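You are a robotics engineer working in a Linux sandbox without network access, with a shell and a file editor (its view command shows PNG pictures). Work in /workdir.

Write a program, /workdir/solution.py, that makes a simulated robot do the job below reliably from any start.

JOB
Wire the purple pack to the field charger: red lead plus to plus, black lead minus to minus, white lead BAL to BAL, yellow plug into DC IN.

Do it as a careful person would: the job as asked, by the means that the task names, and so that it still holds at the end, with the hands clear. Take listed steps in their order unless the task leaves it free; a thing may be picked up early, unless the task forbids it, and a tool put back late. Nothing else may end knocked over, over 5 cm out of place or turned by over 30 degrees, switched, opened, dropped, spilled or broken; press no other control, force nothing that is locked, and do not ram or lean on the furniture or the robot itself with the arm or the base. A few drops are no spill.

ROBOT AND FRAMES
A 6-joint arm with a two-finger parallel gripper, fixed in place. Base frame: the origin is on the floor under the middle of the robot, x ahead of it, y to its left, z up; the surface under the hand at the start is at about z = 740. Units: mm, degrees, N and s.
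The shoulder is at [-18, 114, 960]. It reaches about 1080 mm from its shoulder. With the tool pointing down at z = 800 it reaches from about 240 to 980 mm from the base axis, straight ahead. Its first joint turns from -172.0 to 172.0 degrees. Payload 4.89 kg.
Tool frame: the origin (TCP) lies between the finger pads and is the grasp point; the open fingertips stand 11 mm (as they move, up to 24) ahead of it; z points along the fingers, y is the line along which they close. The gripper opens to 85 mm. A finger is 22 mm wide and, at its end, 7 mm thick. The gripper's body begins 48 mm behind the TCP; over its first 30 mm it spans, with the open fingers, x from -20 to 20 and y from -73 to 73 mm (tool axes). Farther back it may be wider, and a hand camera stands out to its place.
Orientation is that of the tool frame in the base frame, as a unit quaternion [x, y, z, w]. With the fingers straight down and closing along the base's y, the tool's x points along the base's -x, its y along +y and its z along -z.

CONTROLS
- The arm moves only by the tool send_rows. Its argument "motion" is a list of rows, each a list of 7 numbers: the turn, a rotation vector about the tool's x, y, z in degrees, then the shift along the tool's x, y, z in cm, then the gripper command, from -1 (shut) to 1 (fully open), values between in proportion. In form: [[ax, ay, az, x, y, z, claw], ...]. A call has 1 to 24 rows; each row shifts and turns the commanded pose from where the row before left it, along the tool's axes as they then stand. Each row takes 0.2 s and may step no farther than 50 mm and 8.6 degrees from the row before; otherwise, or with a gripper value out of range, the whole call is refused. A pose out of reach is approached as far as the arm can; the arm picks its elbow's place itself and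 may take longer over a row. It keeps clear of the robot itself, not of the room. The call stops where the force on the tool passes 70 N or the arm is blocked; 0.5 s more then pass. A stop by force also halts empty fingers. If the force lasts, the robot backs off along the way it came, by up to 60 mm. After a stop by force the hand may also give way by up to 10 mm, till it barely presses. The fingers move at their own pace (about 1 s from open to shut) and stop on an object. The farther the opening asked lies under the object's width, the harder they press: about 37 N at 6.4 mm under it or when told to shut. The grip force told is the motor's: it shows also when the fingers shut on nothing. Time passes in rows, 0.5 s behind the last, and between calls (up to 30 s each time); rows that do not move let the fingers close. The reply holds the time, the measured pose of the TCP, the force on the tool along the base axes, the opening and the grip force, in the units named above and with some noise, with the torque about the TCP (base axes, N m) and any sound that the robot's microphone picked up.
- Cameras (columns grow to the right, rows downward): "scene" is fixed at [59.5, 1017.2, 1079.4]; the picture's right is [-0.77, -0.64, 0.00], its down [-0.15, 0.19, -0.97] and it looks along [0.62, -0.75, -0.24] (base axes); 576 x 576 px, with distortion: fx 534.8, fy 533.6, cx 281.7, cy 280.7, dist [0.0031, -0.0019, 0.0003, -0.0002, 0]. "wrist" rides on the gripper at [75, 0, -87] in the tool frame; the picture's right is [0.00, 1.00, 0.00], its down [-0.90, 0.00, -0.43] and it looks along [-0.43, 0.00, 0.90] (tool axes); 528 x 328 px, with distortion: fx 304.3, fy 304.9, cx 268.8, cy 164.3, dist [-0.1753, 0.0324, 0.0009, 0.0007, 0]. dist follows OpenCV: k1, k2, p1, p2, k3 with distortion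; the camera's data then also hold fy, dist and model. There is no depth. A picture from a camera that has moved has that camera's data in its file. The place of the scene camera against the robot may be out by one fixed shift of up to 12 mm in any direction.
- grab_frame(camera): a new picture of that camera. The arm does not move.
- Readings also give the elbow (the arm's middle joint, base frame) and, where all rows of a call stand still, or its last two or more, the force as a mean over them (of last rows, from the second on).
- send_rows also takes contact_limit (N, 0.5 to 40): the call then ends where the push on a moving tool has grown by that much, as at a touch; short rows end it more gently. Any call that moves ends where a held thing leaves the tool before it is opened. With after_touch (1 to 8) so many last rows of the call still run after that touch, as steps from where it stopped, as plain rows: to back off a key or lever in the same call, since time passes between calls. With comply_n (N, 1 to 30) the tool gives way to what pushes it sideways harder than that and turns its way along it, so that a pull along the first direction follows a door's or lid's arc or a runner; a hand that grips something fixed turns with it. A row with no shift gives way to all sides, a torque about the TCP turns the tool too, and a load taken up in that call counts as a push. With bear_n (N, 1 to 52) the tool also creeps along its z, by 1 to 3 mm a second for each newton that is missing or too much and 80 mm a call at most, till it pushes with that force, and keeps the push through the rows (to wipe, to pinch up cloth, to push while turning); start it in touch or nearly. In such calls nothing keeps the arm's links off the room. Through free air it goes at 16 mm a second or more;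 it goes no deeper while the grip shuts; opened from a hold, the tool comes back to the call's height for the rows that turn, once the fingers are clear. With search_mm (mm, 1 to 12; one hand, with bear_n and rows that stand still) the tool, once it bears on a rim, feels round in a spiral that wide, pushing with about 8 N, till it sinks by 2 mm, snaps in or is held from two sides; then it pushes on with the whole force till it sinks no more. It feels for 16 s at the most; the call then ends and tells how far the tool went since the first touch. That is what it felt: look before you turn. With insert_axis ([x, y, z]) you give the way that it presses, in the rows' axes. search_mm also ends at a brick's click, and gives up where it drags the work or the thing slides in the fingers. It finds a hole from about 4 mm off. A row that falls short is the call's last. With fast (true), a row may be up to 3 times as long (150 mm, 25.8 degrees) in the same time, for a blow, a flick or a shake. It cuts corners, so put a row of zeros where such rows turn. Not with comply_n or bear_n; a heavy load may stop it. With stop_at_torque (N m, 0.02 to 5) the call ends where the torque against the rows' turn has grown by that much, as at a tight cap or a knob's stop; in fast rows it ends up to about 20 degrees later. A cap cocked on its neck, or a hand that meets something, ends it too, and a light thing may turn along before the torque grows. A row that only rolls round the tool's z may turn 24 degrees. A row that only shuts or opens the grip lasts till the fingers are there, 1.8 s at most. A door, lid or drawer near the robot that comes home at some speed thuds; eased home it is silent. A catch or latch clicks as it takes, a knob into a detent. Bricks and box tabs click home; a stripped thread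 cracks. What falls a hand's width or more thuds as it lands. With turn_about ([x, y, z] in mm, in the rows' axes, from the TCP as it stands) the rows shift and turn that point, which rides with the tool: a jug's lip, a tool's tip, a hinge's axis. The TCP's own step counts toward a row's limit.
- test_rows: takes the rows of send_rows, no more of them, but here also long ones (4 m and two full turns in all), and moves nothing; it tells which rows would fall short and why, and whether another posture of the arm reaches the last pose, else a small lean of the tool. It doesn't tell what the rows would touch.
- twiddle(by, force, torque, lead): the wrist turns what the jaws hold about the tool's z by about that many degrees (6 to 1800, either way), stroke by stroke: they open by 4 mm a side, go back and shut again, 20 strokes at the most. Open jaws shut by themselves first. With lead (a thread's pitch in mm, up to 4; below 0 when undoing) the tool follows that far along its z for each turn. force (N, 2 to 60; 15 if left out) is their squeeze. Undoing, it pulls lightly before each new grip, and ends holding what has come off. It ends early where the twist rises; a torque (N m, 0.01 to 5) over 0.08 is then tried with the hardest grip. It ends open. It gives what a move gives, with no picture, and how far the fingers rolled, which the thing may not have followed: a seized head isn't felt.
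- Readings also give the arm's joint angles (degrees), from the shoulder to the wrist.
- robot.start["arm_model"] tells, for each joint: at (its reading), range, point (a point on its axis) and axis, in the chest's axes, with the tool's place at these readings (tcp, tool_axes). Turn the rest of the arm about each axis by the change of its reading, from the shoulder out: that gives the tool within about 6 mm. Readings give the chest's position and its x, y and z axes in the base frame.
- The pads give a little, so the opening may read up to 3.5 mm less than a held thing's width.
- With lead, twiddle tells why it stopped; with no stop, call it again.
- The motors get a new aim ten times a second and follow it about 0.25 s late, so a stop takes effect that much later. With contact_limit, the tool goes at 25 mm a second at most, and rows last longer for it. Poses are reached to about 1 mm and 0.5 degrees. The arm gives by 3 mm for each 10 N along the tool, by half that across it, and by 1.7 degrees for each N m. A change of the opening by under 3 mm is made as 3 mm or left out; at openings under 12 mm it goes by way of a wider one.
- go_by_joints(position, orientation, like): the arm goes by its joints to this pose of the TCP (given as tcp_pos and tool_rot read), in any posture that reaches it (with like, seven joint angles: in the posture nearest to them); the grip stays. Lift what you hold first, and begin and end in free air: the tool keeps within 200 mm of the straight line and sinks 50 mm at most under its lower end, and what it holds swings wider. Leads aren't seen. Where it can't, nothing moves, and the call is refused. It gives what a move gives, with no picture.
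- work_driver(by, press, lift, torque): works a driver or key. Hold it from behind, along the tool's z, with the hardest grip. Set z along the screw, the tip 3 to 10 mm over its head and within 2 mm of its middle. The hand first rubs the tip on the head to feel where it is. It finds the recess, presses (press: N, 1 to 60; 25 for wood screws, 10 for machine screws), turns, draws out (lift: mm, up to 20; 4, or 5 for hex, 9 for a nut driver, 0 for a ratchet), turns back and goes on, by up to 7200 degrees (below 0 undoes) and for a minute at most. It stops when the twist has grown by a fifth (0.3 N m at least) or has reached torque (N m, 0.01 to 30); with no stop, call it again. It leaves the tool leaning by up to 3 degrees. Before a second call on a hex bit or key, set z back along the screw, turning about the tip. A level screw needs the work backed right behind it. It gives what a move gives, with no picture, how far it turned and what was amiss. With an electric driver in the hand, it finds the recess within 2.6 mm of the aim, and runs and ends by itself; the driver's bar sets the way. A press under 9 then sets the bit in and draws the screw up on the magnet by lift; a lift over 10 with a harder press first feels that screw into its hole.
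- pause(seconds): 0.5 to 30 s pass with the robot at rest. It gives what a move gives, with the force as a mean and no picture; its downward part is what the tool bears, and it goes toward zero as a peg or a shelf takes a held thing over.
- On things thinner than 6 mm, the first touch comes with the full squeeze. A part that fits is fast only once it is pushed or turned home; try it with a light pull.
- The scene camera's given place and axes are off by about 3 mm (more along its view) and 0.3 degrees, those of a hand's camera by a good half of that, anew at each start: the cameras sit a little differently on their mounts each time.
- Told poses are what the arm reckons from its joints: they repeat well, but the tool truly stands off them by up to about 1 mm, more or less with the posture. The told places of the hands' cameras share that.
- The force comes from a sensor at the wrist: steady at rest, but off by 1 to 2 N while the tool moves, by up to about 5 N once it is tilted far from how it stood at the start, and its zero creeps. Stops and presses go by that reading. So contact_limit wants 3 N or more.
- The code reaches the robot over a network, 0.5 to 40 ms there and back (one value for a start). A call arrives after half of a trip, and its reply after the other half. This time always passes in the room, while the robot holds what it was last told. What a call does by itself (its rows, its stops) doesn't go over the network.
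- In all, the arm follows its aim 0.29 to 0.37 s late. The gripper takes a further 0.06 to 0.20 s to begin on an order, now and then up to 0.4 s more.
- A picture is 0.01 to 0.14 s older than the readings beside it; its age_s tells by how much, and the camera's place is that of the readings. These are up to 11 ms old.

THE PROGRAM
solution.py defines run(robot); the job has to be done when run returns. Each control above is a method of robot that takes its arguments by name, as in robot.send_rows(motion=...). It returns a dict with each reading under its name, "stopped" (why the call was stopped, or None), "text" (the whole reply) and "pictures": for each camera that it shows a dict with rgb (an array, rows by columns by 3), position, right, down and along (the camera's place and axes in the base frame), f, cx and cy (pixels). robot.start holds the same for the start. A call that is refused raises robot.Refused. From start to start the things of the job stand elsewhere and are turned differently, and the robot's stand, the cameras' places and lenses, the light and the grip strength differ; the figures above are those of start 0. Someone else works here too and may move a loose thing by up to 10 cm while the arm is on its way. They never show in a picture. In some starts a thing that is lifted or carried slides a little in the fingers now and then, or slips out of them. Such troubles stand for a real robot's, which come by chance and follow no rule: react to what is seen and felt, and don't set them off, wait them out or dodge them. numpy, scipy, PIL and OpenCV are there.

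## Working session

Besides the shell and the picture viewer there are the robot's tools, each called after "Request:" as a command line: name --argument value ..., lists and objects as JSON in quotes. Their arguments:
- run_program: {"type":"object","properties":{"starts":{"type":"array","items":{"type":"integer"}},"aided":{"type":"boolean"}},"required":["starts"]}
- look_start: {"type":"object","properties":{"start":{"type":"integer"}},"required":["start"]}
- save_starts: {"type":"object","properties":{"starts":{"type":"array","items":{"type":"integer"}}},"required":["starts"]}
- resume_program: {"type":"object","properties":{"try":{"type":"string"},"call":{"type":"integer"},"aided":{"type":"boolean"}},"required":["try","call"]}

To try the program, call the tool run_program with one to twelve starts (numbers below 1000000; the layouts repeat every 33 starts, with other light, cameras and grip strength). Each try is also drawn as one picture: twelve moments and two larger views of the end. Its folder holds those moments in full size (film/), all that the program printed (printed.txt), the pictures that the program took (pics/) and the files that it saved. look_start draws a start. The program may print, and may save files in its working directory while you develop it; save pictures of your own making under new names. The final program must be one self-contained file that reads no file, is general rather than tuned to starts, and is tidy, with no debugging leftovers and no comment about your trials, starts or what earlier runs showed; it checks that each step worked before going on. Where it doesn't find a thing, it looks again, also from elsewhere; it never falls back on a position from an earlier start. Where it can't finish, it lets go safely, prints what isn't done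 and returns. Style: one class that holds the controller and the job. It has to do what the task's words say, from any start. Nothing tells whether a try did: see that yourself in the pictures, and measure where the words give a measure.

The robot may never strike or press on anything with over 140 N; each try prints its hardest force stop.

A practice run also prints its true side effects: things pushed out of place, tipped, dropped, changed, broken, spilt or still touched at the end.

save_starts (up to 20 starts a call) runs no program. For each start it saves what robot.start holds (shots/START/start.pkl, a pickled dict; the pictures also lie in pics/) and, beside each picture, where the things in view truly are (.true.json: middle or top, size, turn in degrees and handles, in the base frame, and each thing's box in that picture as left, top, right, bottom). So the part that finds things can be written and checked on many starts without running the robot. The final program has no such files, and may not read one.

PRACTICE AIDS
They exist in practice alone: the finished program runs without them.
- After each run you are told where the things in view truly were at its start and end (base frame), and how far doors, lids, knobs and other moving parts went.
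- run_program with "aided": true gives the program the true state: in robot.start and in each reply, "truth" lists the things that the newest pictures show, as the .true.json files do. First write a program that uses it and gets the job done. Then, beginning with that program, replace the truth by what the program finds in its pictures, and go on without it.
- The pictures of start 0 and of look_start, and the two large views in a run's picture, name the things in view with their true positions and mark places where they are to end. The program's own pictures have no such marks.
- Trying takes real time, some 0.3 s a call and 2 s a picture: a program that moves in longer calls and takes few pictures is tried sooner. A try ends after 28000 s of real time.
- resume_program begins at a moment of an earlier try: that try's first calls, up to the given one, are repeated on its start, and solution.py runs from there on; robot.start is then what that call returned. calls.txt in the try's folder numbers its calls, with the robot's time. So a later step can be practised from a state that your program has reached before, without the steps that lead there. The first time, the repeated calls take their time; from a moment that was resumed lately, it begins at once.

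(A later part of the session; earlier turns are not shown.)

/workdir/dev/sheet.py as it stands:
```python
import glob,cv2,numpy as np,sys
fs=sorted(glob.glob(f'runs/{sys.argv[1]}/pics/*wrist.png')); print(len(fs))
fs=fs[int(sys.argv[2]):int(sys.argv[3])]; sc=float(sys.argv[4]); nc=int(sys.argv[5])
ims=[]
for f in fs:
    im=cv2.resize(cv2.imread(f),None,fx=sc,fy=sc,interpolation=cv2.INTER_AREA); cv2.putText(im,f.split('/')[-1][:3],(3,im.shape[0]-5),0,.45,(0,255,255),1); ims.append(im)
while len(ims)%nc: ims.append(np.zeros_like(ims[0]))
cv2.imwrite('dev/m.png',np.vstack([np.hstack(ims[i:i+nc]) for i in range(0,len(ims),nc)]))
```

View /workdir/runs/030_start82532/film.png

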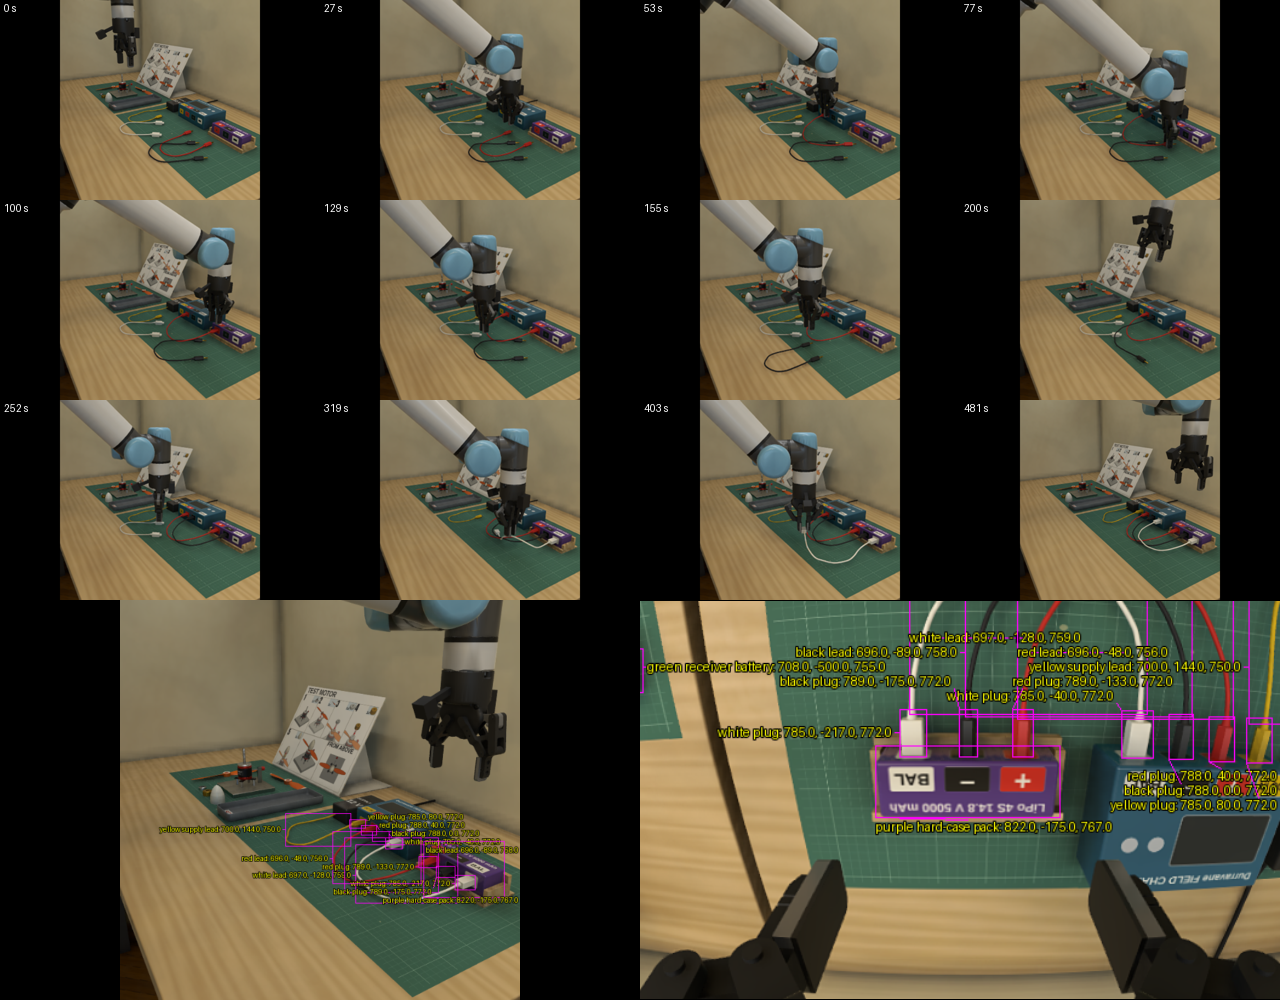

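Request:
run_program --starts '[132043,148577,165111,181645,198179,214713,231247,247781,264315,280849,297383]'

```text
start 132043: the program ran to its end; ended at 377 s after 216 calls; force stops 0; side effects: none; picture: runs/031_start132043/film.png
truly, at the start (base frame, mm): white lead middle [502.0, 49.0, 742.0]; white plug middle [585.0, 118.0, 746.0], turned -78.0 degrees; white plug middle [606.0, 20.0, 746.0], turned -78.0 degrees; red lead middle [574.0, -37.0, 744.0]; red plug middle [719.0, -39.0, 746.0], turned -105.0 degrees; red plug middle [557.0, -161.0, 746.0], turned -156.0 degrees; black lead middle [599.0, -153.0, 742.0]; black plug middle [669.0, -69.0, 746.0], turned -72.0 degrees; black plug middle [719.0, -187.0, 746.0], turned -84.0 degrees; yellow supply lead middle [675.0, 302.0, 743.0]; yellow plug middle [730.0, 277.0, 746.0], turned -93.0 degrees; white spinner cone middle [598.0, 560.0, 764.0], turned -90.0 degrees; knurled propeller nut middle [593.0, 630.0, 747.0], turned -90.0 degrees; grey scrap tray middle [703.0, 445.0, 751.0], turned -90.0 degrees; thick washer middle [598.0, 690.0, 744.0], turned -90.0 degrees
truly, at the end (base frame, mm): white lead middle [697.0, -29.0, 759.0]; white plug middle [785.0, 60.0, 772.0], turned -90.0 degrees; white plug middle [785.0, -117.0, 772.0], turned -90.0 degrees; red lead middle [696.0, 53.0, 756.0]; red plug middle [788.0, 140.0, 772.0], turned -90.0 degrees; red plug middle [789.0, -33.0, 772.0], turned -90.0 degrees; black lead middle [696.0, 12.0, 757.0]; black plug middle [788.0, 100.0, 772.0], turned -90.0 degrees; black plug middle [789.0, -75.0, 772.0], turned -90.0 degrees; yellow supply lead middle [700.0, 232.0, 750.0]; yellow plug middle [785.0, 180.0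, 772.0], turned -90.0 degrees; purple hard-case pack middle [822.0, -75.0, 767.0], turned -90.0 degrees; green receiver battery middle [708.0, -400.0, 755.0], turned -6.0 degrees; orange receiver middle [608.0, -400.0, 748.0], turned -170.0 degrees
All seven plugs are home.

start 148577: the program ran to its end; ended at 393 s after 232 calls; force stops 0; side effects: none; picture: runs/031_start148577/film.png
truly, at the start (base frame, mm): white lead middle [512.0, 599.0, 742.0]; white plug middle [620.0, 613.0, 746.0], turned -111.0 degrees; white plug middle [582.0, 516.0, 746.0], turned -111.0 degrees; red lead middle [546.0, 420.0, 742.0]; red plug middle [654.0, 450.0, 746.0], turned -102.0 degrees; red plug middle [632.0, 348.0, 746.0], turned -102.0 degrees; black lead middle [553.0, 175.0, 742.0]; black plug middle [624.0, 261.0, 746.0], turned -67.0 degrees; black plug middle [664.0, 165.0, 746.0], turned -67.0 degrees; yellow supply lead middle [565.0, 704.0, 743.0]; yellow plug middle [605.0, 676.0, 746.0], turned -88.0 degrees; orange receiver middle [508.0, 0.0, 748.0], turned -170.0 degrees; green receiver battery middle [608.0, 0.0, 755.0], turned -6.0 degrees; purple hard-case pack middle [722.0, 325.0, 767.0], turned -90.0 degrees; yellow battery keeper middle [403.0, -5.0, 744.0], turned -96.0 degrees; black servo middle [558.0, -90.0, 762.0], turned 84.0 degrees
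truly, at the end (base frame, mm): white lead middle [596.0, 371.0, 759.0]; white plug middle [685.0, 460.0, 772.0], turned -90.0 degrees; white plug middle [685.0, 283.0, 772.0], turned -90.0 degrees; red lead middle [596.0, 454.0, 756.0]; red plug middle [688.0, 540.0, 772.0], turned -90.0 degrees; red plug middle [689.0, 367.0, 772.0], turned -90.0 degrees; black lead middle [596.0, 413.0, 758.0]; black plug middle [688.0, 500.0, 772.0], turned -90.0 degrees; black plug middle [689.0, 325.0, 772.0], turned -90.0 degrees; yellow supply lead middle [600.0, 633.0, 750.0]; yellow plug middle [685.0, 580.0, 772.0], turned -90.0 degrees; purple hard-case pack middle [722.0, 325.0, 767.0], turned -90.0 degrees; green receiver battery middle [608.0, 0.0, 755.0], turned -6.0 degrees; orange receiver middle [508.0, 0.0, 748.0], turned -170.0 degrees
All seven plugs are home.

start 165111: the program ran to its end; ended at 373 s after 219 calls; force stops 0; side effects: none; picture: runs/031_start165111/film.png
truly, at the start (base frame, mm): white lead middle [527.0, 471.0, 742.0]; white plug middle [622.0, 523.0, 746.0], turned -90.0 degrees; white plug middle [623.0, 419.0, 746.0], turned -90.0 degrees; red lead middle [498.0, 397.0, 744.0]; red plug middle [592.0, 458.0, 746.0], turned -84.0 degrees; red plug middle [601.0, 354.0, 746.0], turned -85.0 degrees; black lead middle [503.0, 252.0, 742.0]; black plug middle [603.0, 300.0, 746.0], turned -92.0 degrees; black plug middle [600.0, 196.0, 746.0], turned -92.0 degrees; yellow supply lead middle [559.0, 719.0, 743.0]; yellow plug middle [582.0, 698.0, 746.0], turned -86.0 degrees
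truly, at the end (base frame, mm): white lead middle [596.0, 371.0, 759.0]; white plug middle [685.0, 460.0, 772.0], turned -90.0 degrees; white plug middle [685.0, 283.0, 772.0], turned -90.0 degrees; red lead middle [596.0, 453.0, 756.0]; red plug middle [688.0, 540.0, 772.0], turned -90.0 degrees; red plug middle [689.0, 367.0, 772.0], turned -90.0 degrees; black lead middle [596.0, 413.0, 758.0]; black plug middle [688.0, 500.0, 772.0], turned -90.0 degrees; black plug middle [689.0, 325.0, 772.0], turned -90.0 degrees; yellow supply lead middle [601.0, 632.0, 750.0]; yellow plug middle [685.0, 580.0, 772.0], turned -90.0 degrees; purple hard-case pack middle [722.0, 325.0, 767.0], turned -90.0 degrees; green receiver battery middle [608.0, 0.0, 755.0], turned -6.0 degrees; orange receiver middle [508.0, 0.0, 748.0], turned -170.0 degrees
All seven plugs are home.

start 181645: the program ran to its end; ended at 388 s after 232 calls; force stops 0; side effects: none; picture: runs/031_start181645/film.png
truly, at the start (base frame, mm): white lead middle [484.0, 440.0, 744.0]; white plug middle [462.0, 545.0, 746.0], turned -15.0 degrees; white plug middle [562.0, 518.0, 746.0], turned -18.0 degrees; red lead middle [553.0, 382.0, 743.0]; red plug middle [606.0, 477.0, 746.0], turned -58.0 degrees; red plug middle [667.0, 394.0, 746.0], turned -58.0 degrees; black lead middle [754.0, 239.0, 742.0]; black plug middle [717.0, 344.0, 746.0], turned -8.0 degrees; black plug middle [820.0, 329.0, 746.0], turned -8.0 degrees; yellow supply lead middle [408.0, 623.0, 743.0]; yellow plug middle [456.0, 658.0, 746.0], turned -38.0 degrees; yellow battery keeper middle [783.0, -1.0, 744.0], turned -51.0 degrees; orange receiver middle [854.0, 76.0, 748.0], turned -125.0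 degrees; red switch unit middle [847.0, -72.0, 752.0], turned -33.0 degrees; black servo middle [904.0, -1.0, 762.0], turned -37.0 degrees
truly, at the end (base frame, mm): white lead middle [655.0, 401.0, 759.0]; white plug middle [654.0, 526.0, 772.0], turned -45.0 degrees; white plug middle [780.0, 401.0, 772.0], turned -45.0 degrees; red lead middle [596.0, 459.0, 756.0]; red plug middle [600.0, 585.0, 772.0], turned -44.0 degrees; red plug middle [723.0, 464.0, 772.0], turned -45.0 degrees; black lead middle [625.0, 430.0, 758.0]; black plug middle [628.0, 557.0, 772.0], turned -45.0 degrees; black plug middle [752.0, 434.0, 772.0], turned -45.0 degrees; yellow supply lead middle [471.0, 589.0, 750.0]; yellow plug middle [569.0, 612.0, 772.0], turned -45.0 degrees; purple hard-case pack middle [776.0, 457.0, 767.0], turned -45.0 degrees; green receiver battery middle [925.0, 147.0, 755.0], turned 39.0 degrees
All seven plugs are home.

start 198179: the program ran to its end; ended at 401 s after 229 calls; force stops 0; side effects: none; picture: runs/031_start198179/film.png
truly, at the start (base frame, mm): white lead middle [464.0, 612.0, 742.0]; white plug middle [561.0, 660.0, 746.0], turned -92.0 degrees; white plug middle [557.0, 556.0, 746.0], turned -92.0 degrees; red lead middle [525.0, 436.0, 744.0]; red plug middle [609.0, 512.0, 746.0], turned -74.0 degrees; red plug middle [633.0, 412.0, 746.0], turned -76.0 degrees; black lead middle [461.0, 379.0, 742.0]; black plug middle [550.0, 446.0, 746.0], turned -82.0 degrees; black plug middle [567.0, 343.0, 746.0], turned -81.0 degrees; yellow supply lead middle [575.0, 744.0, 743.0]; yellow plug middle [630.0, 712.0, 746.0], turned -83.0 degrees; green receiver battery middle [608.0, 50.0, 755.0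], turned -6.0 degrees; orange receiver middle [508.0, 50.0, 748.0], turned -170.0 degrees; black servo middle [558.0, -40.0, 762.0], turned 84.0 degrees; black servo middle [488.0, -40.0, 762.0], turned -82.0 degrees; black servo middle [628.0, -40.0, 762.0], turned -95.0 degrees
truly, at the end (base frame, mm): white lead middle [596.0, 421.0, 758.0]; white plug middle [684.0, 510.0, 771.0], turned -90.0 degrees; white plug middle [685.0, 333.0, 772.0], turned -90.0 degrees; red lead middle [596.0, 503.0, 756.0]; red plug middle [688.0, 590.0, 772.0], turned -90.0 degrees; red plug middle [689.0, 417.0, 772.0], turned -90.0 degrees; black lead middle [596.0, 462.0, 757.0]; black plug middle [688.0, 550.0, 772.0], turned -90.0 degrees; black plug middle [689.0, 375.0, 772.0], turned -90.0 degrees; yellow supply lead middle [599.0, 690.0, 750.0]; yellow plug middle [685.0, 630.0, 772.0], turned -90.0 degrees; purple hard-case pack middle [722.0, 375.0, 767.0], turned -90.0 degrees; green receiver battery middle [608.0, 50.0, 755.0], turned -6.0 degrees; orange receiver middle [508.0, 50.0, 748.0], turned -170.0 degrees
All seven plugs are home.

start 214713: the program ran to its end; ended at 375 s after 218 calls; force stops 0; side effects: none; picture: runs/031_start214713/film.png
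truly, at the start (base frame, mm): white lead middle [461.0, 597.0, 742.0]; white plug middle [552.0, 656.0, 746.0], turned -86.0 degrees; white plug middle [560.0, 553.0, 746.0], turned -86.0 degrees; red lead middle [483.0, 467.0, 742.0]; red plug middle [592.0, 494.0, 746.0], turned -103.0 degrees; red plug middle [568.0, 393.0, 746.0], turned -103.0 degrees; black lead middle [547.0, 202.0, 742.0]; black plug middle [618.0, 289.0, 746.0], turned -67.0 degrees; black plug middle [659.0, 193.0, 746.0], turned -67.0 degrees; yellow supply lead middle [556.0, 770.0, 743.0]; yellow plug middle [570.0, 736.0, 746.0], turned -93.0 degrees; black servo middle [558.0, -40.0, 762.0], turned 84.0 degrees; black servo middle [628.0, -40.0, 762.0], turned -95.0 degrees; green receiver battery middle [608.0, 50.0, 755.0], turned -6.0 degrees; black servo middle [488.0, -40.0, 762.0], turned -82.0 degrees; orange receiver middle [508.0, 50.0, 748.0], turned -170.0 degrees
truly, at the end (base frame, mm): white lead middle [596.0, 421.0, 759.0]; white plug middle [684.0, 510.0, 772.0], turned -90.0 degrees; white plug middle [685.0, 333.0, 772.0], turned -90.0 degrees; red lead middle [596.0, 503.0, 756.0]; red plug middle [688.0, 590.0, 772.0], turned -90.0 degrees; red plug middle [689.0, 417.0, 772.0], turned -90.0 degrees; black lead middle [596.0, 462.0, 758.0]; black plug middle [688.0, 550.0, 772.0], turned -90.0 degrees; black plug middle [689.0, 375.0, 772.0], turned -90.0 degrees; yellow supply lead middle [601.0, 684.0, 750.0]; yellow plug middle [685.0, 630.0, 772.0], turned -90.0 degrees; purple hard-case pack middle [722.0, 375.0, 767.0], turned -90.0 degrees; green receiver battery middle [608.0, 50.0, 755.0], turned -6.0 degrees; orange receiver middle [508.0,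 50.0, 748.0], turned -170.0 degrees
All seven plugs are home.

start 231247: the program ran to its end; ended at 471 s after 283 calls; force stops 0; side effects: none; picture: runs/031_start231247/film.png
truly, at the start (base frame, mm): white lead middle [527.0, 554.0, 742.0]; white plug middle [589.0, 638.0, 746.0], turned -61.0 degrees; white plug middle [640.0, 547.0, 746.0], turned -61.0 degrees; red lead middle [507.0, 406.0, 742.0]; red plug middle [562.0, 504.0, 746.0], turned -57.0 degrees; red plug middle [619.0, 417.0, 746.0], turned -57.0 degrees; black lead middle [537.0, 273.0, 742.0]; black plug middle [629.0, 336.0, 746.0], turned -83.0 degrees; black plug middle [642.0, 233.0, 746.0], turned -83.0 degrees; yellow supply lead middle [574.0, 748.0, 743.0]; yellow plug middle [628.0, 719.0, 746.0], turned -89.0 degrees; yellow battery keeper middle [403.0, 45.0, 744.0], turned -96.0 degrees; orange receiver middle [508.0, 50.0, 748.0], turned -170.0 degrees; green receiver battery middle [608.0, 50.0, 755.0], turned -6.0 degrees; black servo middle [488.0, -40.0, 762.0], turned -82.0 degrees; purple hard-case pack middle [722.0, 375.0, 767.0], turned -90.0 degrees
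truly, at the end (base frame, mm): white lead middle [597.0, 427.0, 759.0]; white plug middle [684.0, 510.0, 772.0], turned -90.0 degrees; white plug middle [685.0, 332.0, 772.0], turned -90.0 degrees; red lead middle [597.0, 504.0, 756.0]; red plug middle [688.0, 590.0, 772.0], turned -90.0 degrees; red plug middle [689.0, 416.0, 772.0], turned -90.0 degrees; black lead middle [597.0, 462.0, 757.0]; black plug middle [688.0, 550.0, 772.0], turned -90.0 degrees; black plug middle [689.0, 374.0, 772.0], turned -90.0 degrees; yellow supply lead middle [599.0, 686.0, 750.0]; yellow plug middle [685.0, 630.0, 772.0], turned -90.0 degrees; purple hard-case pack middle [722.0, 374.0, 767.0], turned -90.0 degrees; green receiver battery middle [608.0, 50.0, 755.0], turned -6.0 degrees; orange receiver middle [508.0, 50.0, 748.0], turned -170.0 degrees
All seven plugs are home.

start 247781: the program ran to its end; ended at 401 s after 224 calls; force stops 0; side effects: none; picture: runs/031_start247781/film.png
truly, at the start (base frame, mm): white lead middle [441.0, 467.0, 742.0]; white plug middle [471.0, 571.0, 746.0], turned -44.0 degrees; white plug middle [545.0, 499.0, 746.0], turned -44.0 degrees; red lead middle [536.0, 374.0, 744.0]; red plug middle [595.0, 470.0, 746.0], turned -60.0 degrees; red plug middle [648.0, 380.0, 746.0], turned -59.0 degrees; black lead middle [611.0, 345.0, 742.0]; black plug middle [649.0, 450.0, 746.0], turned -48.0 degrees; black plug middle [719.0, 373.0, 746.0], turned -48.0 degrees; yellow supply lead middle [407.0, 623.0, 743.0]; yellow plug middle [461.0, 652.0, 746.0], turned -45.0 degrees
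truly, at the end (base frame, mm): white lead middle [655.0, 401.0, 759.0]; white plug middle [654.0, 526.0, 772.0], turned -45.0 degrees; white plug middle [780.0, 401.0, 772.0], turned -45.0 degrees; red lead middle [596.0, 459.0, 756.0]; red plug middle [600.0, 585.0, 772.0], turned -45.0 degrees; red plug middle [723.0, 463.0, 772.0], turned -45.0 degrees; black lead middle [626.0, 430.0, 757.0]; black plug middle [628.0, 557.0, 772.0], turned -45.0 degrees; black plug middle [753.0, 434.0, 772.0], turned -45.0 degrees; yellow supply lead middle [472.0, 588.0, 750.0]; yellow plug middle [569.0, 612.0, 772.0], turned -45.0 degrees; purple hard-case pack middle [776.0, 457.0, 767.0], turned -45.0 degrees; green receiver battery middle [925.0, 147.0, 755.0], turned 39.0 degrees
All seven plugs are home.

start 264315: the program ran to its end; ended at 435 s after 248 calls; force stops 0; side effects: none; picture: runs/031_start264315/film.png
truly, at the start (base frame, mm): white lead middle [586.0, 60.0, 742.0]; white plug middle [675.0, 122.0, 746.0], turned -83.0 degrees; white plug middle [687.0, 19.0, 746.0], turned -83.0 degrees; red lead middle [646.0, -112.0, 744.0]; red plug middle [741.0, -53.0, 746.0], turned -85.0 degrees; red plug middle [750.0, -156.0, 746.0], turned -85.0 degrees; black lead middle [617.0, -154.0, 742.0]; black plug middle [722.0, -108.0, 746.0], turned -91.0 degrees; black plug middle [711.0, -211.0, 746.0], turned -94.0 degrees; yellow supply lead middle [654.0, 303.0, 743.0]; yellow plug middle [669.0, 257.0, 746.0], turned -86.0 degrees; white spinner cone middle [598.0, 560.0, 764.0], turned -90.0 degrees; grey scrap tray middle [703.0, 445.0, 751.0], turned -90.0 degrees
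truly, at the end (base frame, mm): white lead middle [697.0, -29.0, 759.0]; white plug middle [785.0, 60.0, 772.0], turned -90.0 degrees; white plug middle [785.0, -117.0, 772.0], turned -90.0 degrees; red lead middle [696.0, 53.0, 756.0]; red plug middle [788.0, 140.0, 772.0], turned -90.0 degrees; red plug middle [789.0, -33.0, 772.0], turned -90.0 degrees; black lead middle [696.0, 12.0, 758.0]; black plug middle [788.0, 100.0, 772.0], turned -90.0 degrees; black plug middle [789.0, -75.0, 772.0], turned -90.0 degrees; yellow supply lead middle [700.0, 242.0, 750.0]; yellow plug middle [785.0, 180.0, 772.0], turned -90.0 degrees; purple hard-case pack middle [822.0, -75.0, 767.0], turned -90.0 degrees; green receiver battery middle [708.0, -400.0, 755.0], turned -6.0 degrees
All seven plugs are home.

start 280849: the program ran to its end; ended at 402 s after 231 calls; force stops 0; side effects: none; picture: runs/031_start280849/film.png
truly, at the start (base frame, mm): white lead middle [542.0, 559.0, 742.0]; white plug middle [641.0, 603.0, 746.0], turned -94.0 degrees; white plug middle [633.0, 500.0, 746.0], turned -94.0 degrees; red lead middle [583.0, 311.0, 744.0]; red plug middle [684.0, 360.0, 746.0], turned -92.0 degrees; red plug middle [681.0, 256.0, 746.0], turned -92.0 degrees; black lead middle [573.0, 248.0, 742.0]; black plug middle [666.0, 311.0, 746.0], turned -83.0 degrees; black plug middle [678.0, 208.0, 746.0], turned -83.0 degrees; yellow supply lead middle [616.0, 711.0, 743.0]; yellow plug middle [655.0, 680.0, 746.0], turned -94.0 degrees
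truly, at the end (base frame, mm): white lead middle [647.0, 371.0, 759.0]; white plug middle [735.0, 460.0, 772.0], turned -90.0 degrees; white plug middle [735.0, 282.0, 772.0], turned -90.0 degrees; red lead middle [646.0, 454.0, 756.0]; red plug middle [738.0, 540.0, 772.0], turned -90.0 degrees; red plug middle [739.0, 367.0, 772.0], turned -90.0 degrees; black lead middle [647.0, 412.0, 757.0]; black plug middle [738.0, 500.0, 772.0], turned -90.0 degrees; black plug middle [739.0, 324.0, 772.0], turned -90.0 degrees; yellow supply lead middle [650.0, 631.0, 750.0]; yellow plug middle [735.0, 580.0, 772.0], turned -90.0 degrees; purple hard-case pack middle [772.0, 324.0, 767.0], turned -90.0 degrees; green receiver battery middle [658.0, 0.0, 755.0], turned -6.0 degrees; orange receiver middle [558.0, 0.0, 748.0], turned -170.0 degrees
All seven plugs are home.

start 297383: the program ran to its end; ended at 370 s after 218 calls; force stops 0; side effects: none; picture: runs/031_start297383/film.png
truly, at the start (base frame, mm): white lead middle [552.0, 609.0, 742.0]; white plug middle [641.0, 672.0, 746.0], turned -83.0 degrees; white plug middle [653.0, 569.0, 746.0], turned -83.0 degrees; red lead middle [525.0, 442.0, 742.0]; red plug middle [613.0, 512.0, 746.0], turned -79.0 degrees; red plug middle [633.0, 410.0, 746.0], turned -79.0 degrees; black lead middle [541.0, 208.0, 742.0]; black plug middle [606.0, 299.0, 746.0], turned -63.0 degrees; black plug middle [652.0, 205.0, 746.0], turned -63.0 degrees; yellow supply lead middle [561.0, 753.0, 743.0]; yellow plug middle [592.0, 710.0, 746.0], turned -96.0 degrees; green receiver battery middle [608.0, 50.0, 755.0], turned -6.0 degrees; orange receiver middle [508.0, 50.0, 748.0], turned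 -170.0 degrees; black servo middle [558.0, -40.0, 762.0], turned 84.0 degrees; black servo middle [488.0, -40.0, 762.0], turned -82.0 degrees; yellow battery keeper middle [403.0, 45.0, 744.0], turned -96.0 degrees
truly, at the end (base frame, mm): white lead middle [597.0, 421.0, 759.0]; white plug middle [684.0, 510.0, 772.0], turned -90.0 degrees; white plug middle [685.0, 333.0, 772.0], turned -90.0 degrees; red lead middle [596.0, 503.0, 756.0]; red plug middle [688.0, 590.0, 772.0], turned -90.0 degrees; red plug middle [689.0, 417.0, 772.0], turned -90.0 degrees; black lead middle [597.0, 462.0, 757.0]; black plug middle [688.0, 550.0, 772.0], turned -90.0 degrees; black plug middle [689.0, 375.0, 772.0], turned -90.0 degrees; yellow supply lead middle [600.0, 684.0, 750.0]; yellow plug middle [685.0, 630.0, 772.0], turned -90.0 degrees; purple hard-case pack middle [722.0, 375.0, 767.0], turned -90.0 degrees; green receiver battery middle [608.0, 50.0, 755.0], turned -6.0 degrees; orange receiver middle [508.0, 50.0, 748.0], turned -170.0 degrees
All seven plugs are home.
```

```bash
cd /workdir; python3 dev/sheet.py 031_start231247 8 38 0.42 6
```

```text
42
```

View /workdir/dev/m.png

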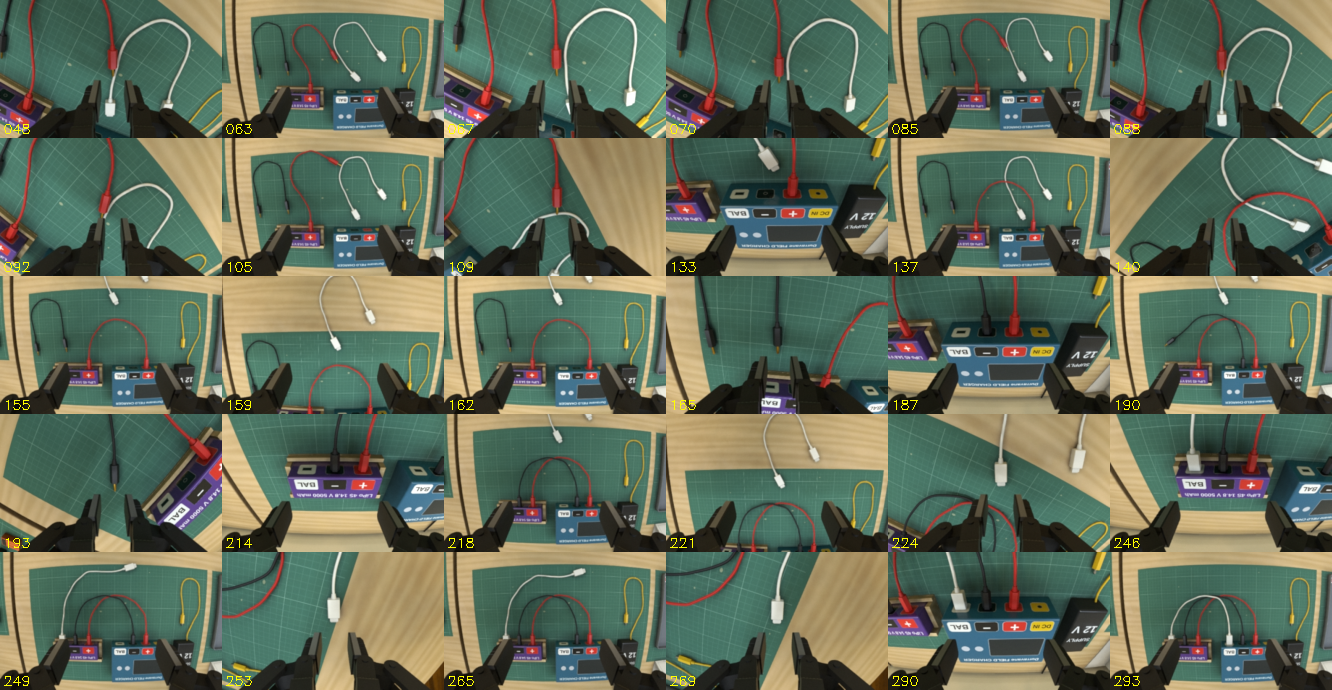

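Request:
run_program --starts '[330417,379951,429485,479019,528553,578087,627621,677155,726689,809223,924757]'

```text
start 330417: the program ran to its end; ended at 358 s after 213 calls; force stops 0; side effects: none; picture: runs/032_start330417/film.png
truly, at the start (base frame, mm): white lead middle [477.0, 393.0, 743.0]; white plug middle [544.0, 482.0, 746.0], turned -67.0 degrees; white plug middle [590.0, 361.0, 750.0], turned -80.0 degrees; red lead middle [572.0, 407.0, 742.0]; red plug middle [667.0, 466.0, 746.0], turned -85.0 degrees; red plug middle [676.0, 363.0, 746.0], turned -85.0 degrees; black lead middle [558.0, 191.0, 742.0]; black plug middle [622.0, 283.0, 746.0], turned -62.0 degrees; black plug middle [670.0, 191.0, 746.0], turned -62.0 degrees; yellow supply lead middle [606.0, 706.0, 743.0]; yellow plug middle [627.0, 660.0, 746.0], turned -96.0 degrees
truly, at the end (base frame, mm): white lead middle [646.0, 371.0, 759.0]; white plug middle [734.0, 460.0, 772.0], turned -90.0 degrees; white plug middle [735.0, 283.0, 772.0], turned -90.0 degrees; red lead middle [646.0, 454.0, 756.0]; red plug middle [738.0, 540.0, 772.0], turned -90.0 degrees; red plug middle [739.0, 367.0, 772.0], turned -90.0 degrees; black lead middle [646.0, 413.0, 757.0]; black plug middle [738.0, 500.0, 772.0], turned -90.0 degrees; black plug middle [739.0, 325.0, 772.0], turned -90.0 degrees; yellow supply lead middle [650.0, 636.0, 750.0]; yellow plug middle [735.0, 580.0, 772.0], turned -90.0 degrees; purple hard-case pack middle [772.0, 325.0, 767.0], turned -90.0 degrees; green receiver battery middle [658.0, 0.0, 755.0], turned -6.0 degrees; orange receiver middle [558.0, 0.0, 748.0], turned -170.0 degrees
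All seven plugs are home.

start 379951: the program ran to its end; ended at 426 s after 255 calls; force stops 0; side effects: none; picture: runs/032_start379951/film.png
truly, at the start (base frame, mm): white lead middle [435.0, 453.0, 744.0]; white plug middle [536.0, 495.0, 746.0], turned -92.0 degrees; white plug middle [525.0, 394.0, 748.0], turned -97.0 degrees; red lead middle [492.0, 367.0, 744.0]; red plug middle [567.0, 447.0, 746.0], turned -70.0 degrees; red plug middle [604.0, 361.0, 746.0], turned -67.0 degrees; black lead middle [548.0, 361.0, 742.0]; black plug middle [648.0, 415.0, 746.0], turned -89.0 degrees; black plug middle [646.0, 311.0, 746.0], turned -88.0 degrees; yellow supply lead middle [567.0, 704.0, 743.0]; yellow plug middle [609.0, 675.0, 746.0], turned -92.0 degrees; green receiver battery middle [608.0, 0.0, 755.0], turned -6.0 degrees; orange receiver middle [508.0, 0.0, 748.0], turned -170.0 degrees; black servo middle [558.0, -90.0, 762.0], turned 84.0 degrees; black servo middle [628.0, -90.0, 762.0], turned -95.0 degrees; black servo middle [488.0, -90.0, 762.0], turned -82.0 degrees
truly, at the end (base frame, mm): white lead middle [597.0, 371.0, 759.0]; white plug middle [685.0, 460.0, 772.0], turned -90.0 degrees; white plug middle [685.0, 282.0, 772.0], turned -90.0 degrees; red lead middle [596.0, 453.0, 756.0]; red plug middle [688.0, 540.0, 772.0], turned -90.0 degrees; red plug middle [689.0, 366.0, 772.0], turned -90.0 degrees; black lead middle [597.0, 412.0, 757.0]; black plug middle [688.0, 500.0, 772.0], turned -90.0 degrees; black plug middle [689.0, 324.0, 772.0], turned -90.0 degrees; yellow supply lead middle [600.0, 631.0, 750.0]; yellow plug middle [685.0, 580.0, 772.0], turned -90.0 degrees; purple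 hard-case pack middle [722.0, 324.0, 767.0], turned -90.0 degrees; green receiver battery middle [608.0, 0.0, 755.0], turned -6.0 degrees; orange receiver middle [508.0, 0.0, 748.0], turned -170.0 degrees
All seven plugs are home.

start 429485: the program ran to its end; ended at 428 s after 258 calls; force stops 0; side effects: none; picture: runs/032_start429485/film.png
truly, at the start (base frame, mm): white lead middle [549.0, 531.0, 742.0]; white plug middle [657.0, 525.0, 746.0], turned -122.0 degrees; white plug middle [602.0, 437.0, 746.0], turned -122.0 degrees; red lead middle [565.0, 371.0, 743.0]; red plug middle [674.0, 416.0, 746.0], turned -101.0 degrees; red plug middle [654.0, 314.0, 746.0], turned -101.0 degrees; black lead middle [520.0, 331.0, 742.0]; black plug middle [627.0, 362.0, 746.0], turned -101.0 degrees; black plug middle [607.0, 260.0, 746.0], turned -101.0 degrees; yellow supply lead middle [631.0, 630.0, 743.0]; yellow plug middle [693.0, 581.0, 746.0], turned -90.0 degrees; orange receiver middle [558.0, -50.0, 748.0], turned -170.0 degrees; purple hard-case pack middle [772.0, 275.0, 767.0], turned -90.0 degrees; green receiver battery middle [658.0, -50.0, 755.0], turned -6.0 degrees; yellow battery keeper middle [453.0, -55.0, 744.0], turned -96.0 degrees; black servo middle [538.0, -140.0, 762.0], turned -82.0 degrees
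truly, at the end (base frame, mm): white lead middle [646.0, 322.0, 759.0]; white plug middle [735.0, 410.0, 772.0], turned -90.0 degrees; white plug middle [735.0, 233.0, 772.0], turned -90.0 degrees; red lead middle [647.0, 394.0, 756.0]; red plug middle [738.0, 490.0, 772.0], turned -90.0 degrees; red plug middle [739.0, 317.0, 772.0], turned -90.0 degrees; black lead middle [646.0, 363.0, 757.0]; black plug middle [738.0, 450.0, 772.0], turned -90.0 degrees; black plug middle [739.0, 275.0, 772.0], turned -90.0 degrees; yellow supply lead middle [650.0, 594.0, 750.0]; yellow plug middle [735.0, 530.0, 772.0], turned -90.0 degrees; purple hard-case pack middle [772.0, 275.0, 767.0], turned -90.0 degrees; green receiver battery middle [658.0, -50.0, 755.0], turned -6.0 degrees; orange receiver middle [558.0, -50.0, 748.0], turned -170.0 degrees
All seven plugs are home.

start 479019: the program ran to its end; ended at 391 s after 232 calls; force stops 0; side effects: none; picture: runs/032_start479019/film.png
truly, at the start (base frame, mm): white lead middle [619.0, 463.0, 742.0]; white plug middle [724.0, 490.0, 746.0], turned -104.0 degrees; white plug middle [699.0, 389.0, 746.0], turned -104.0 degrees; red lead middle [592.0, 277.0, 743.0]; red plug middle [703.0, 263.0, 746.0], turned -125.0 degrees; red plug middle [643.0, 176.0, 746.0], turned -125.0 degrees; black lead middle [646.0, 142.0, 742.0]; black plug middle [742.0, 198.0, 746.0], turned -87.0 degrees; black plug middle [747.0, 94.0, 746.0], turned -87.0 degrees; yellow supply lead middle [662.0, 601.0, 743.0]; yellow plug middle [693.0, 565.0, 746.0], turned -83.0 degrees
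truly, at the end (base frame, mm): white lead middle [697.0, 271.0, 759.0]; white plug middle [785.0, 360.0, 772.0], turned -90.0 degrees; white plug middle [785.0, 183.0, 772.0], turned -90.0 degrees; red lead middle [696.0, 353.0, 756.0]; red plug middle [788.0, 440.0, 772.0], turned -90.0 degrees; red plug middle [789.0, 267.0, 772.0], turned -90.0 degrees; black lead middle [697.0, 312.0, 757.0]; black plug middle [788.0, 400.0, 772.0], turned -90.0 degrees; black plug middle [789.0, 225.0, 772.0], turned -90.0 degrees; yellow supply lead middle [700.0, 538.0, 750.0]; yellow plug middle [785.0, 480.0, 772.0], turned -90.0 degrees; purple hard-case pack middle [822.0, 225.0, 767.0], turned -90.0 degrees; green receiver battery middle [708.0, -100.0, 755.0], turned -6.0 degrees; orange receiver middle [608.0, -100.0, 748.0], turned -170.0 degrees
All seven plugs are home.

start 528553: the program ran to its end; ended at 384 s after 228 calls; force stops 0; side effects: none; picture: runs/032_start528553/film.png
truly, at the start (base frame, mm): white lead middle [486.0, 613.0, 742.0]; white plug middle [585.0, 657.0, 746.0], turned -95.0 degrees; white plug middle [577.0, 553.0, 746.0], turned -95.0 degrees; red lead middle [500.0, 388.0, 744.0]; red plug middle [608.0, 423.0, 746.0], turned -99.0 degrees; red plug middle [586.0, 314.0, 746.0], turned -103.0 degrees; black lead middle [543.0, 292.0, 742.0]; black plug middle [627.0, 367.0, 746.0], turned -77.0 degrees; black plug middle [651.0, 266.0, 746.0], turned -76.0 degrees; yellow supply lead middle [570.0, 761.0, 743.0]; yellow plug middle [614.0, 735.0, 746.0], turned -95.0 degrees
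truly, at the end (base frame, mm): white lead middle [597.0, 421.0, 758.0]; white plug middle [684.0, 510.0, 772.0], turned -90.0 degrees; white plug middle [685.0, 333.0, 772.0], turned -90.0 degrees; red lead middle [596.0, 504.0, 756.0]; red plug middle [688.0, 590.0, 772.0], turned -90.0 degrees; red plug middle [689.0, 417.0, 772.0], turned -90.0 degrees; black lead middle [597.0, 462.0, 757.0]; black plug middle [688.0, 550.0, 772.0], turned -90.0 degrees; black plug middle [689.0, 375.0, 772.0], turned -90.0 degrees; yellow supply lead middle [600.0, 680.0, 750.0]; yellow plug middle [685.0, 630.0, 772.0], turned -90.0 degrees; purple hard-case pack middle [722.0, 375.0, 767.0], turned -90.0 degrees; green receiver battery middle [608.0, 50.0, 755.0], turned -6.0 degrees; orange receiver middle [508.0, 50.0, 748.0], turned -170.0 degrees
All seven plugs are home.

start 578087: the program ran to its end; ended at 481 s after 265 calls; force stops 0; side effects: none; picture: runs/032_start578087/film.png
truly, at the start (base frame, mm): white lead middle [581.0, 99.0, 742.0]; white plug middle [688.0, 120.0, 746.0], turned -108.0 degrees; white plug middle [657.0, 21.0, 746.0], turned -108.0 degrees; red lead middle [555.0, -57.0, 743.0]; red plug middle [677.0, -52.0, 746.0], turned -115.0 degrees; red plug middle [592.0, -174.0, 746.0], turned -135.0 degrees; black lead middle [611.0, -171.0, 742.0]; black plug middle [701.0, -103.0, 746.0], turned -81.0 degrees; black plug middle [717.0, -206.0, 746.0], turned -81.0 degrees; yellow supply lead middle [659.0, 307.0, 743.0]; yellow plug middle [687.0, 275.0, 746.0], turned -89.0 degrees; yellow battery keeper middle [503.0, -405.0, 744.0], turned -96.0 degrees; orange receiver middle [608.0, -400.0, 748.0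], turned -170.0 degrees; red switch unit middle [498.0, -500.0, 752.0], turned -78.0 degrees; black servo middle [588.0, -490.0, 762.0], turned -82.0 degrees; black servo middle [658.0, -490.0, 762.0], turned 84.0 degrees
truly, at the end (base frame, mm): white lead middle [697.0, -29.0, 758.0]; white plug middle [784.0, 60.0, 772.0], turned -90.0 degrees; white plug middle [785.0, -117.0, 772.0], turned -90.0 degrees; red lead middle [696.0, 52.0, 756.0]; red plug middle [788.0, 140.0, 772.0], turned -90.0 degrees; red plug middle [789.0, -33.0, 772.0], turned -90.0 degrees; black lead middle [696.0, 14.0, 757.0]; black plug middle [788.0, 100.0, 772.0], turned -90.0 degrees; black plug middle [789.0, -75.0, 772.0], turned -90.0 degrees; yellow supply lead middle [701.0, 233.0, 750.0]; yellow plug middle [785.0, 180.0, 772.0], turned -90.0 degrees; purple hard-case pack middle [822.0, -75.0, 767.0], turned -90.0 degrees; green receiver battery middle [708.0, -400.0, 755.0], turned -6.0 degrees
All seven plugs are home.

start 627621: the program ran to its end; ended at 411 s after 246 calls; force stops 0; side effects: none; picture: runs/032_start627621/film.png
truly, at the start (base frame, mm): white lead middle [537.0, 550.0, 742.0]; white plug middle [646.0, 555.0, 746.0], turned -116.0 degrees; white plug middle [601.0, 462.0, 746.0], turned -116.0 degrees; red lead middle [596.0, 357.0, 744.0]; red plug middle [701.0, 397.0, 746.0], turned -96.0 degrees; red plug middle [689.0, 295.0, 746.0], turned -96.0 degrees; black lead middle [514.0, 295.0, 742.0]; black plug middle [621.0, 342.0, 746.0], turned -94.0 degrees; black plug middle [602.0, 224.0, 746.0], turned -101.0 degrees; yellow supply lead middle [616.0, 657.0, 743.0]; yellow plug middle [656.0, 630.0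, 746.0], turned -90.0 degrees; orange receiver middle [558.0, -50.0, 748.0], turned -170.0 degrees; green receiver battery middle [658.0, -50.0, 755.0], turned -6.0 degrees; yellow battery keeper middle [453.0, -55.0, 744.0], turned -96.0 degrees; purple hard-case pack middle [772.0, 275.0, 767.0], turned -90.0 degrees; black servo middle [538.0, -140.0, 762.0], turned -82.0 degrees
truly, at the end (base frame, mm): white lead middle [647.0, 321.0, 757.0]; white plug middle [734.0, 410.0, 771.0], turned -90.0 degrees; white plug middle [735.0, 232.0, 772.0], turned -90.0 degrees; red lead middle [646.0, 403.0, 756.0]; red plug middle [738.0, 490.0, 772.0], turned -90.0 degrees; red plug middle [739.0, 317.0, 772.0], turned -90.0 degrees; black lead middle [647.0, 364.0, 757.0]; black plug middle [738.0, 450.0, 772.0], turned -90.0 degrees; black plug middle [739.0, 275.0, 772.0], turned -90.0 degrees; yellow supply lead middle [650.0, 581.0, 750.0]; yellow plug middle [735.0, 530.0, 772.0], turned -90.0 degrees; purple hard-case pack middle [772.0, 274.0, 767.0], turned -90.0 degrees; green receiver battery middle [658.0, -50.0, 755.0], turned -6.0 degrees
All seven plugs are home.

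start 677155: the program ran to its end; ended at 427 s after 248 calls; force stops 0; side effects: none; picture: runs/032_start677155/film.png
truly, at the start (base frame, mm): white lead middle [490.0, 380.0, 743.0]; white plug middle [600.0, 409.0, 746.0], turned -99.0 degrees; white plug middle [567.0, 312.0, 747.0], turned -100.0 degrees; red lead middle [539.0, 254.0, 744.0]; red plug middle [653.0, 260.0, 746.0], turned -113.0 degrees; red plug middle [607.0, 167.0, 746.0], turned -113.0 degrees; black lead middle [585.0, 298.0, 742.0]; black plug middle [695.0, 316.0, 746.0], turned -108.0 degrees; black plug middle [662.0, 217.0, 746.0], turned -108.0 degrees; yellow supply lead middle [621.0, 595.0, 743.0]; yellow plug middle [671.0, 561.0, 746.0], turned -83.0 degrees
truly, at the end (base frame, mm): white lead middle [646.0, 271.0, 759.0]; white plug middle [735.0, 360.0, 772.0], turned -90.0 degrees; white plug middle [735.0, 183.0, 772.0], turned -90.0 degrees; red lead middle [646.0, 353.0, 756.0]; red plug middle [738.0, 440.0, 772.0], turned -90.0 degrees; red plug middle [738.0, 267.0, 772.0], turned -90.0 degrees; black lead middle [647.0, 312.0, 757.0]; black plug middle [738.0, 400.0, 772.0], turned -90.0 degrees; black plug middle [739.0, 225.0, 772.0], turned -90.0 degrees; yellow supply lead middle [649.0, 540.0, 750.0]; yellow plug middle [735.0, 480.0, 772.0], turned -90.0 degrees; purple hard-case pack middle [772.0, 225.0, 767.0], turned -90.0 degrees; green receiver battery middle [658.0, -100.0, 755.0], turned -6.0 degrees; orange receiver middle [558.0, -100.0, 748.0], turned -170.0 degrees
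All seven plugs are home.

start 726689: the program ran to its end; ended at 367 s after 214 calls; force stops 0; side effects: none; picture: runs/032_start726689/film.png
truly, at the start (base frame, mm): white lead middle [542.0, 542.0, 742.0]; white plug middle [627.0, 610.0, 746.0], turned -80.0 degrees; white plug middle [645.0, 507.0, 746.0], turned -80.0 degrees; red lead middle [486.0, 362.0, 742.0]; red plug middle [548.0, 456.0, 746.0], turned -61.0 degrees; red plug middle [599.0, 365.0, 746.0], turned -61.0 degrees; black lead middle [521.0, 249.0, 742.0]; black plug middle [608.0, 320.0, 746.0], turned -78.0 degrees; black plug middle [629.0, 218.0, 746.0], turned -78.0 degrees; yellow supply lead middle [573.0, 695.0, 743.0]; yellow plug middle [625.0, 656.0, 746.0], turned -89.0 degrees; orange receiver middle [508.0, 0.0, 748.0], turned -170.0 degrees; purple hard-case pack middle [722.0, 325.0, 767.0], turned -90.0 degrees; green receiver battery middle [608.0, 0.0, 755.0], turned -6.0 degrees; yellow battery keeper middle [403.0, -5.0, 744.0], turned -96.0 degrees; black servo middle [558.0, -90.0, 762.0], turned 84.0 degrees
truly, at the end (base frame, mm): white lead middle [596.0, 371.0, 759.0]; white plug middle [685.0, 460.0, 772.0], turned -90.0 degrees; white plug middle [685.0, 284.0, 772.0], turned -90.0 degrees; red lead middle [596.0, 454.0, 756.0]; red plug middle [688.0, 540.0, 772.0], turned -90.0 degrees; red plug middle [689.0, 368.0, 772.0], turned -90.0 degrees; black lead middle [596.0, 413.0, 758.0]; black plug middle [688.0, 500.0, 772.0], turned -90.0 degrees; black plug middle [689.0, 326.0, 772.0], turned -90.0 degrees; yellow supply lead middle [599.0, 639.0, 750.0]; yellow plug middle [685.0, 580.0, 772.0], turned -90.0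 degrees; purple hard-case pack middle [722.0, 325.0, 767.0], turned -90.0 degrees; green receiver battery middle [608.0, 0.0, 755.0], turned -6.0 degrees; orange receiver middle [508.0, 0.0, 748.0], turned -170.0 degrees
All seven plugs are home.

start 809223: the program ran to its end; ended at 364 s after 217 calls; force stops 0; side effects: none; picture: runs/032_start809223/film.png
truly, at the start (base frame, mm): white lead middle [514.0, 415.0, 744.0]; white plug middle [587.0, 497.0, 746.0], turned -69.0 degrees; white plug middle [620.0, 399.0, 746.0], turned -71.0 degrees; red lead middle [529.0, 375.0, 742.0]; red plug middle [611.0, 452.0, 746.0], turned -73.0 degrees; red plug middle [638.0, 351.0, 746.0], turned -75.0 degrees; black lead middle [482.0, 261.0, 742.0]; black plug middle [581.0, 313.0, 746.0], turned -90.0 degrees; black plug middle [581.0, 209.0, 746.0], turned -90.0 degrees; yellow supply lead middle [556.0, 690.0, 743.0]; yellow plug middle [578.0, 633.0, 746.0], turned -87.0 degrees
truly, at the end (base frame, mm): white lead middle [596.0, 372.0, 759.0]; white plug middle [684.0, 460.0, 772.0], turned -90.0 degrees; white plug middle [685.0, 283.0, 772.0], turned -90.0 degrees; red lead middle [596.0, 453.0, 756.0]; red plug middle [688.0, 540.0, 772.0], turned -90.0 degrees; red plug middle [689.0, 367.0, 772.0], turned -90.0 degrees; black lead middle [596.0, 413.0, 757.0]; black plug middle [688.0, 500.0, 772.0], turned -90.0 degrees; black plug middle [689.0, 325.0, 772.0], turned -90.0 degrees; yellow supply lead middle [600.0, 643.0, 750.0]; yellow plug middle [685.0, 580.0, 772.0], turned -90.0 degrees; purple hard-case pack middle [722.0, 325.0, 767.0], turned -90.0 degrees; green receiver battery middle [608.0, 0.0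, 755.0], turned -6.0 degrees; orange receiver middle [508.0, 0.0, 748.0], turned -170.0 degrees
All seven plugs are home.

start 924757: the program ran to its end; ended at 391 s after 232 calls; force stops 0; side effects: none; picture: runs/032_start924757/film.png
truly, at the start (base frame, mm): white lead middle [534.0, 438.0, 742.0]; white plug middle [633.0, 483.0, 746.0], turned -94.0 degrees; white plug middle [625.0, 379.0, 746.0], turned -94.0 degrees; red lead middle [522.0, 306.0, 744.0]; red plug middle [638.0, 344.0, 746.0], turned -94.0 degrees; red plug middle [600.0, 224.0, 746.0], turned -108.0 degrees; black lead middle [566.0, 206.0, 742.0]; black plug middle [644.0, 286.0, 746.0], turned -75.0 degrees; black plug middle [676.0, 181.0, 746.0], turned -73.0 degrees; yellow supply lead middle [615.0, 712.0, 743.0]; yellow plug middle [652.0, 685.0, 746.0], turned -91.0 degrees
truly, at the end (base frame, mm): white lead middle [646.0, 371.0, 759.0]; white plug middle [735.0, 460.0, 772.0], turned -90.0 degrees; white plug middle [735.0, 283.0, 772.0], turned -90.0 degrees; red lead middle [646.0, 454.0, 756.0]; red plug middle [738.0, 540.0, 772.0], turned -90.0 degrees; red plug middle [738.0, 367.0, 772.0], turned -90.0 degrees; black lead middle [647.0, 412.0, 757.0]; black plug middle [738.0, 500.0, 772.0], turned -90.0 degrees; black plug middle [739.0, 325.0, 772.0], turned -90.0 degrees; yellow supply lead middle [650.0, 631.0, 750.0]; yellow plug middle [735.0, 580.0, 772.0], turned -90.0 degrees; purple hard-case pack middle [772.0, 325.0, 767.0], turned -90.0 degrees; green receiver battery middle [658.0, 0.0, 755.0], turned -6.0 degrees; orange receiver middle [558.0, 0.0, 748.0], turned -170.0 degrees
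All seven plugs are home.
```

```bash
cd /workdir; cmp solution.py dev/final_v4.py && cmp solution.py runs/032_start924757/solution.py && echo "same file as tried"; awk 'length>120' solution.py | wc -l; grep -n 'open(\|truth\|pickle\|imwrite\|print(' solution.py; cat runs/03[012]_*/printed.txt | sort | uniq -c
```

```text
same file as tried
0
943:                print("The pack and the charger were not both found.")
949:            print("A move was refused:", refusal)
951:        print("Not done: " + ", ".join(self.undone()) + "." if self.undone() else "All seven plugs are home.")
     33 All seven plugs are home.
```

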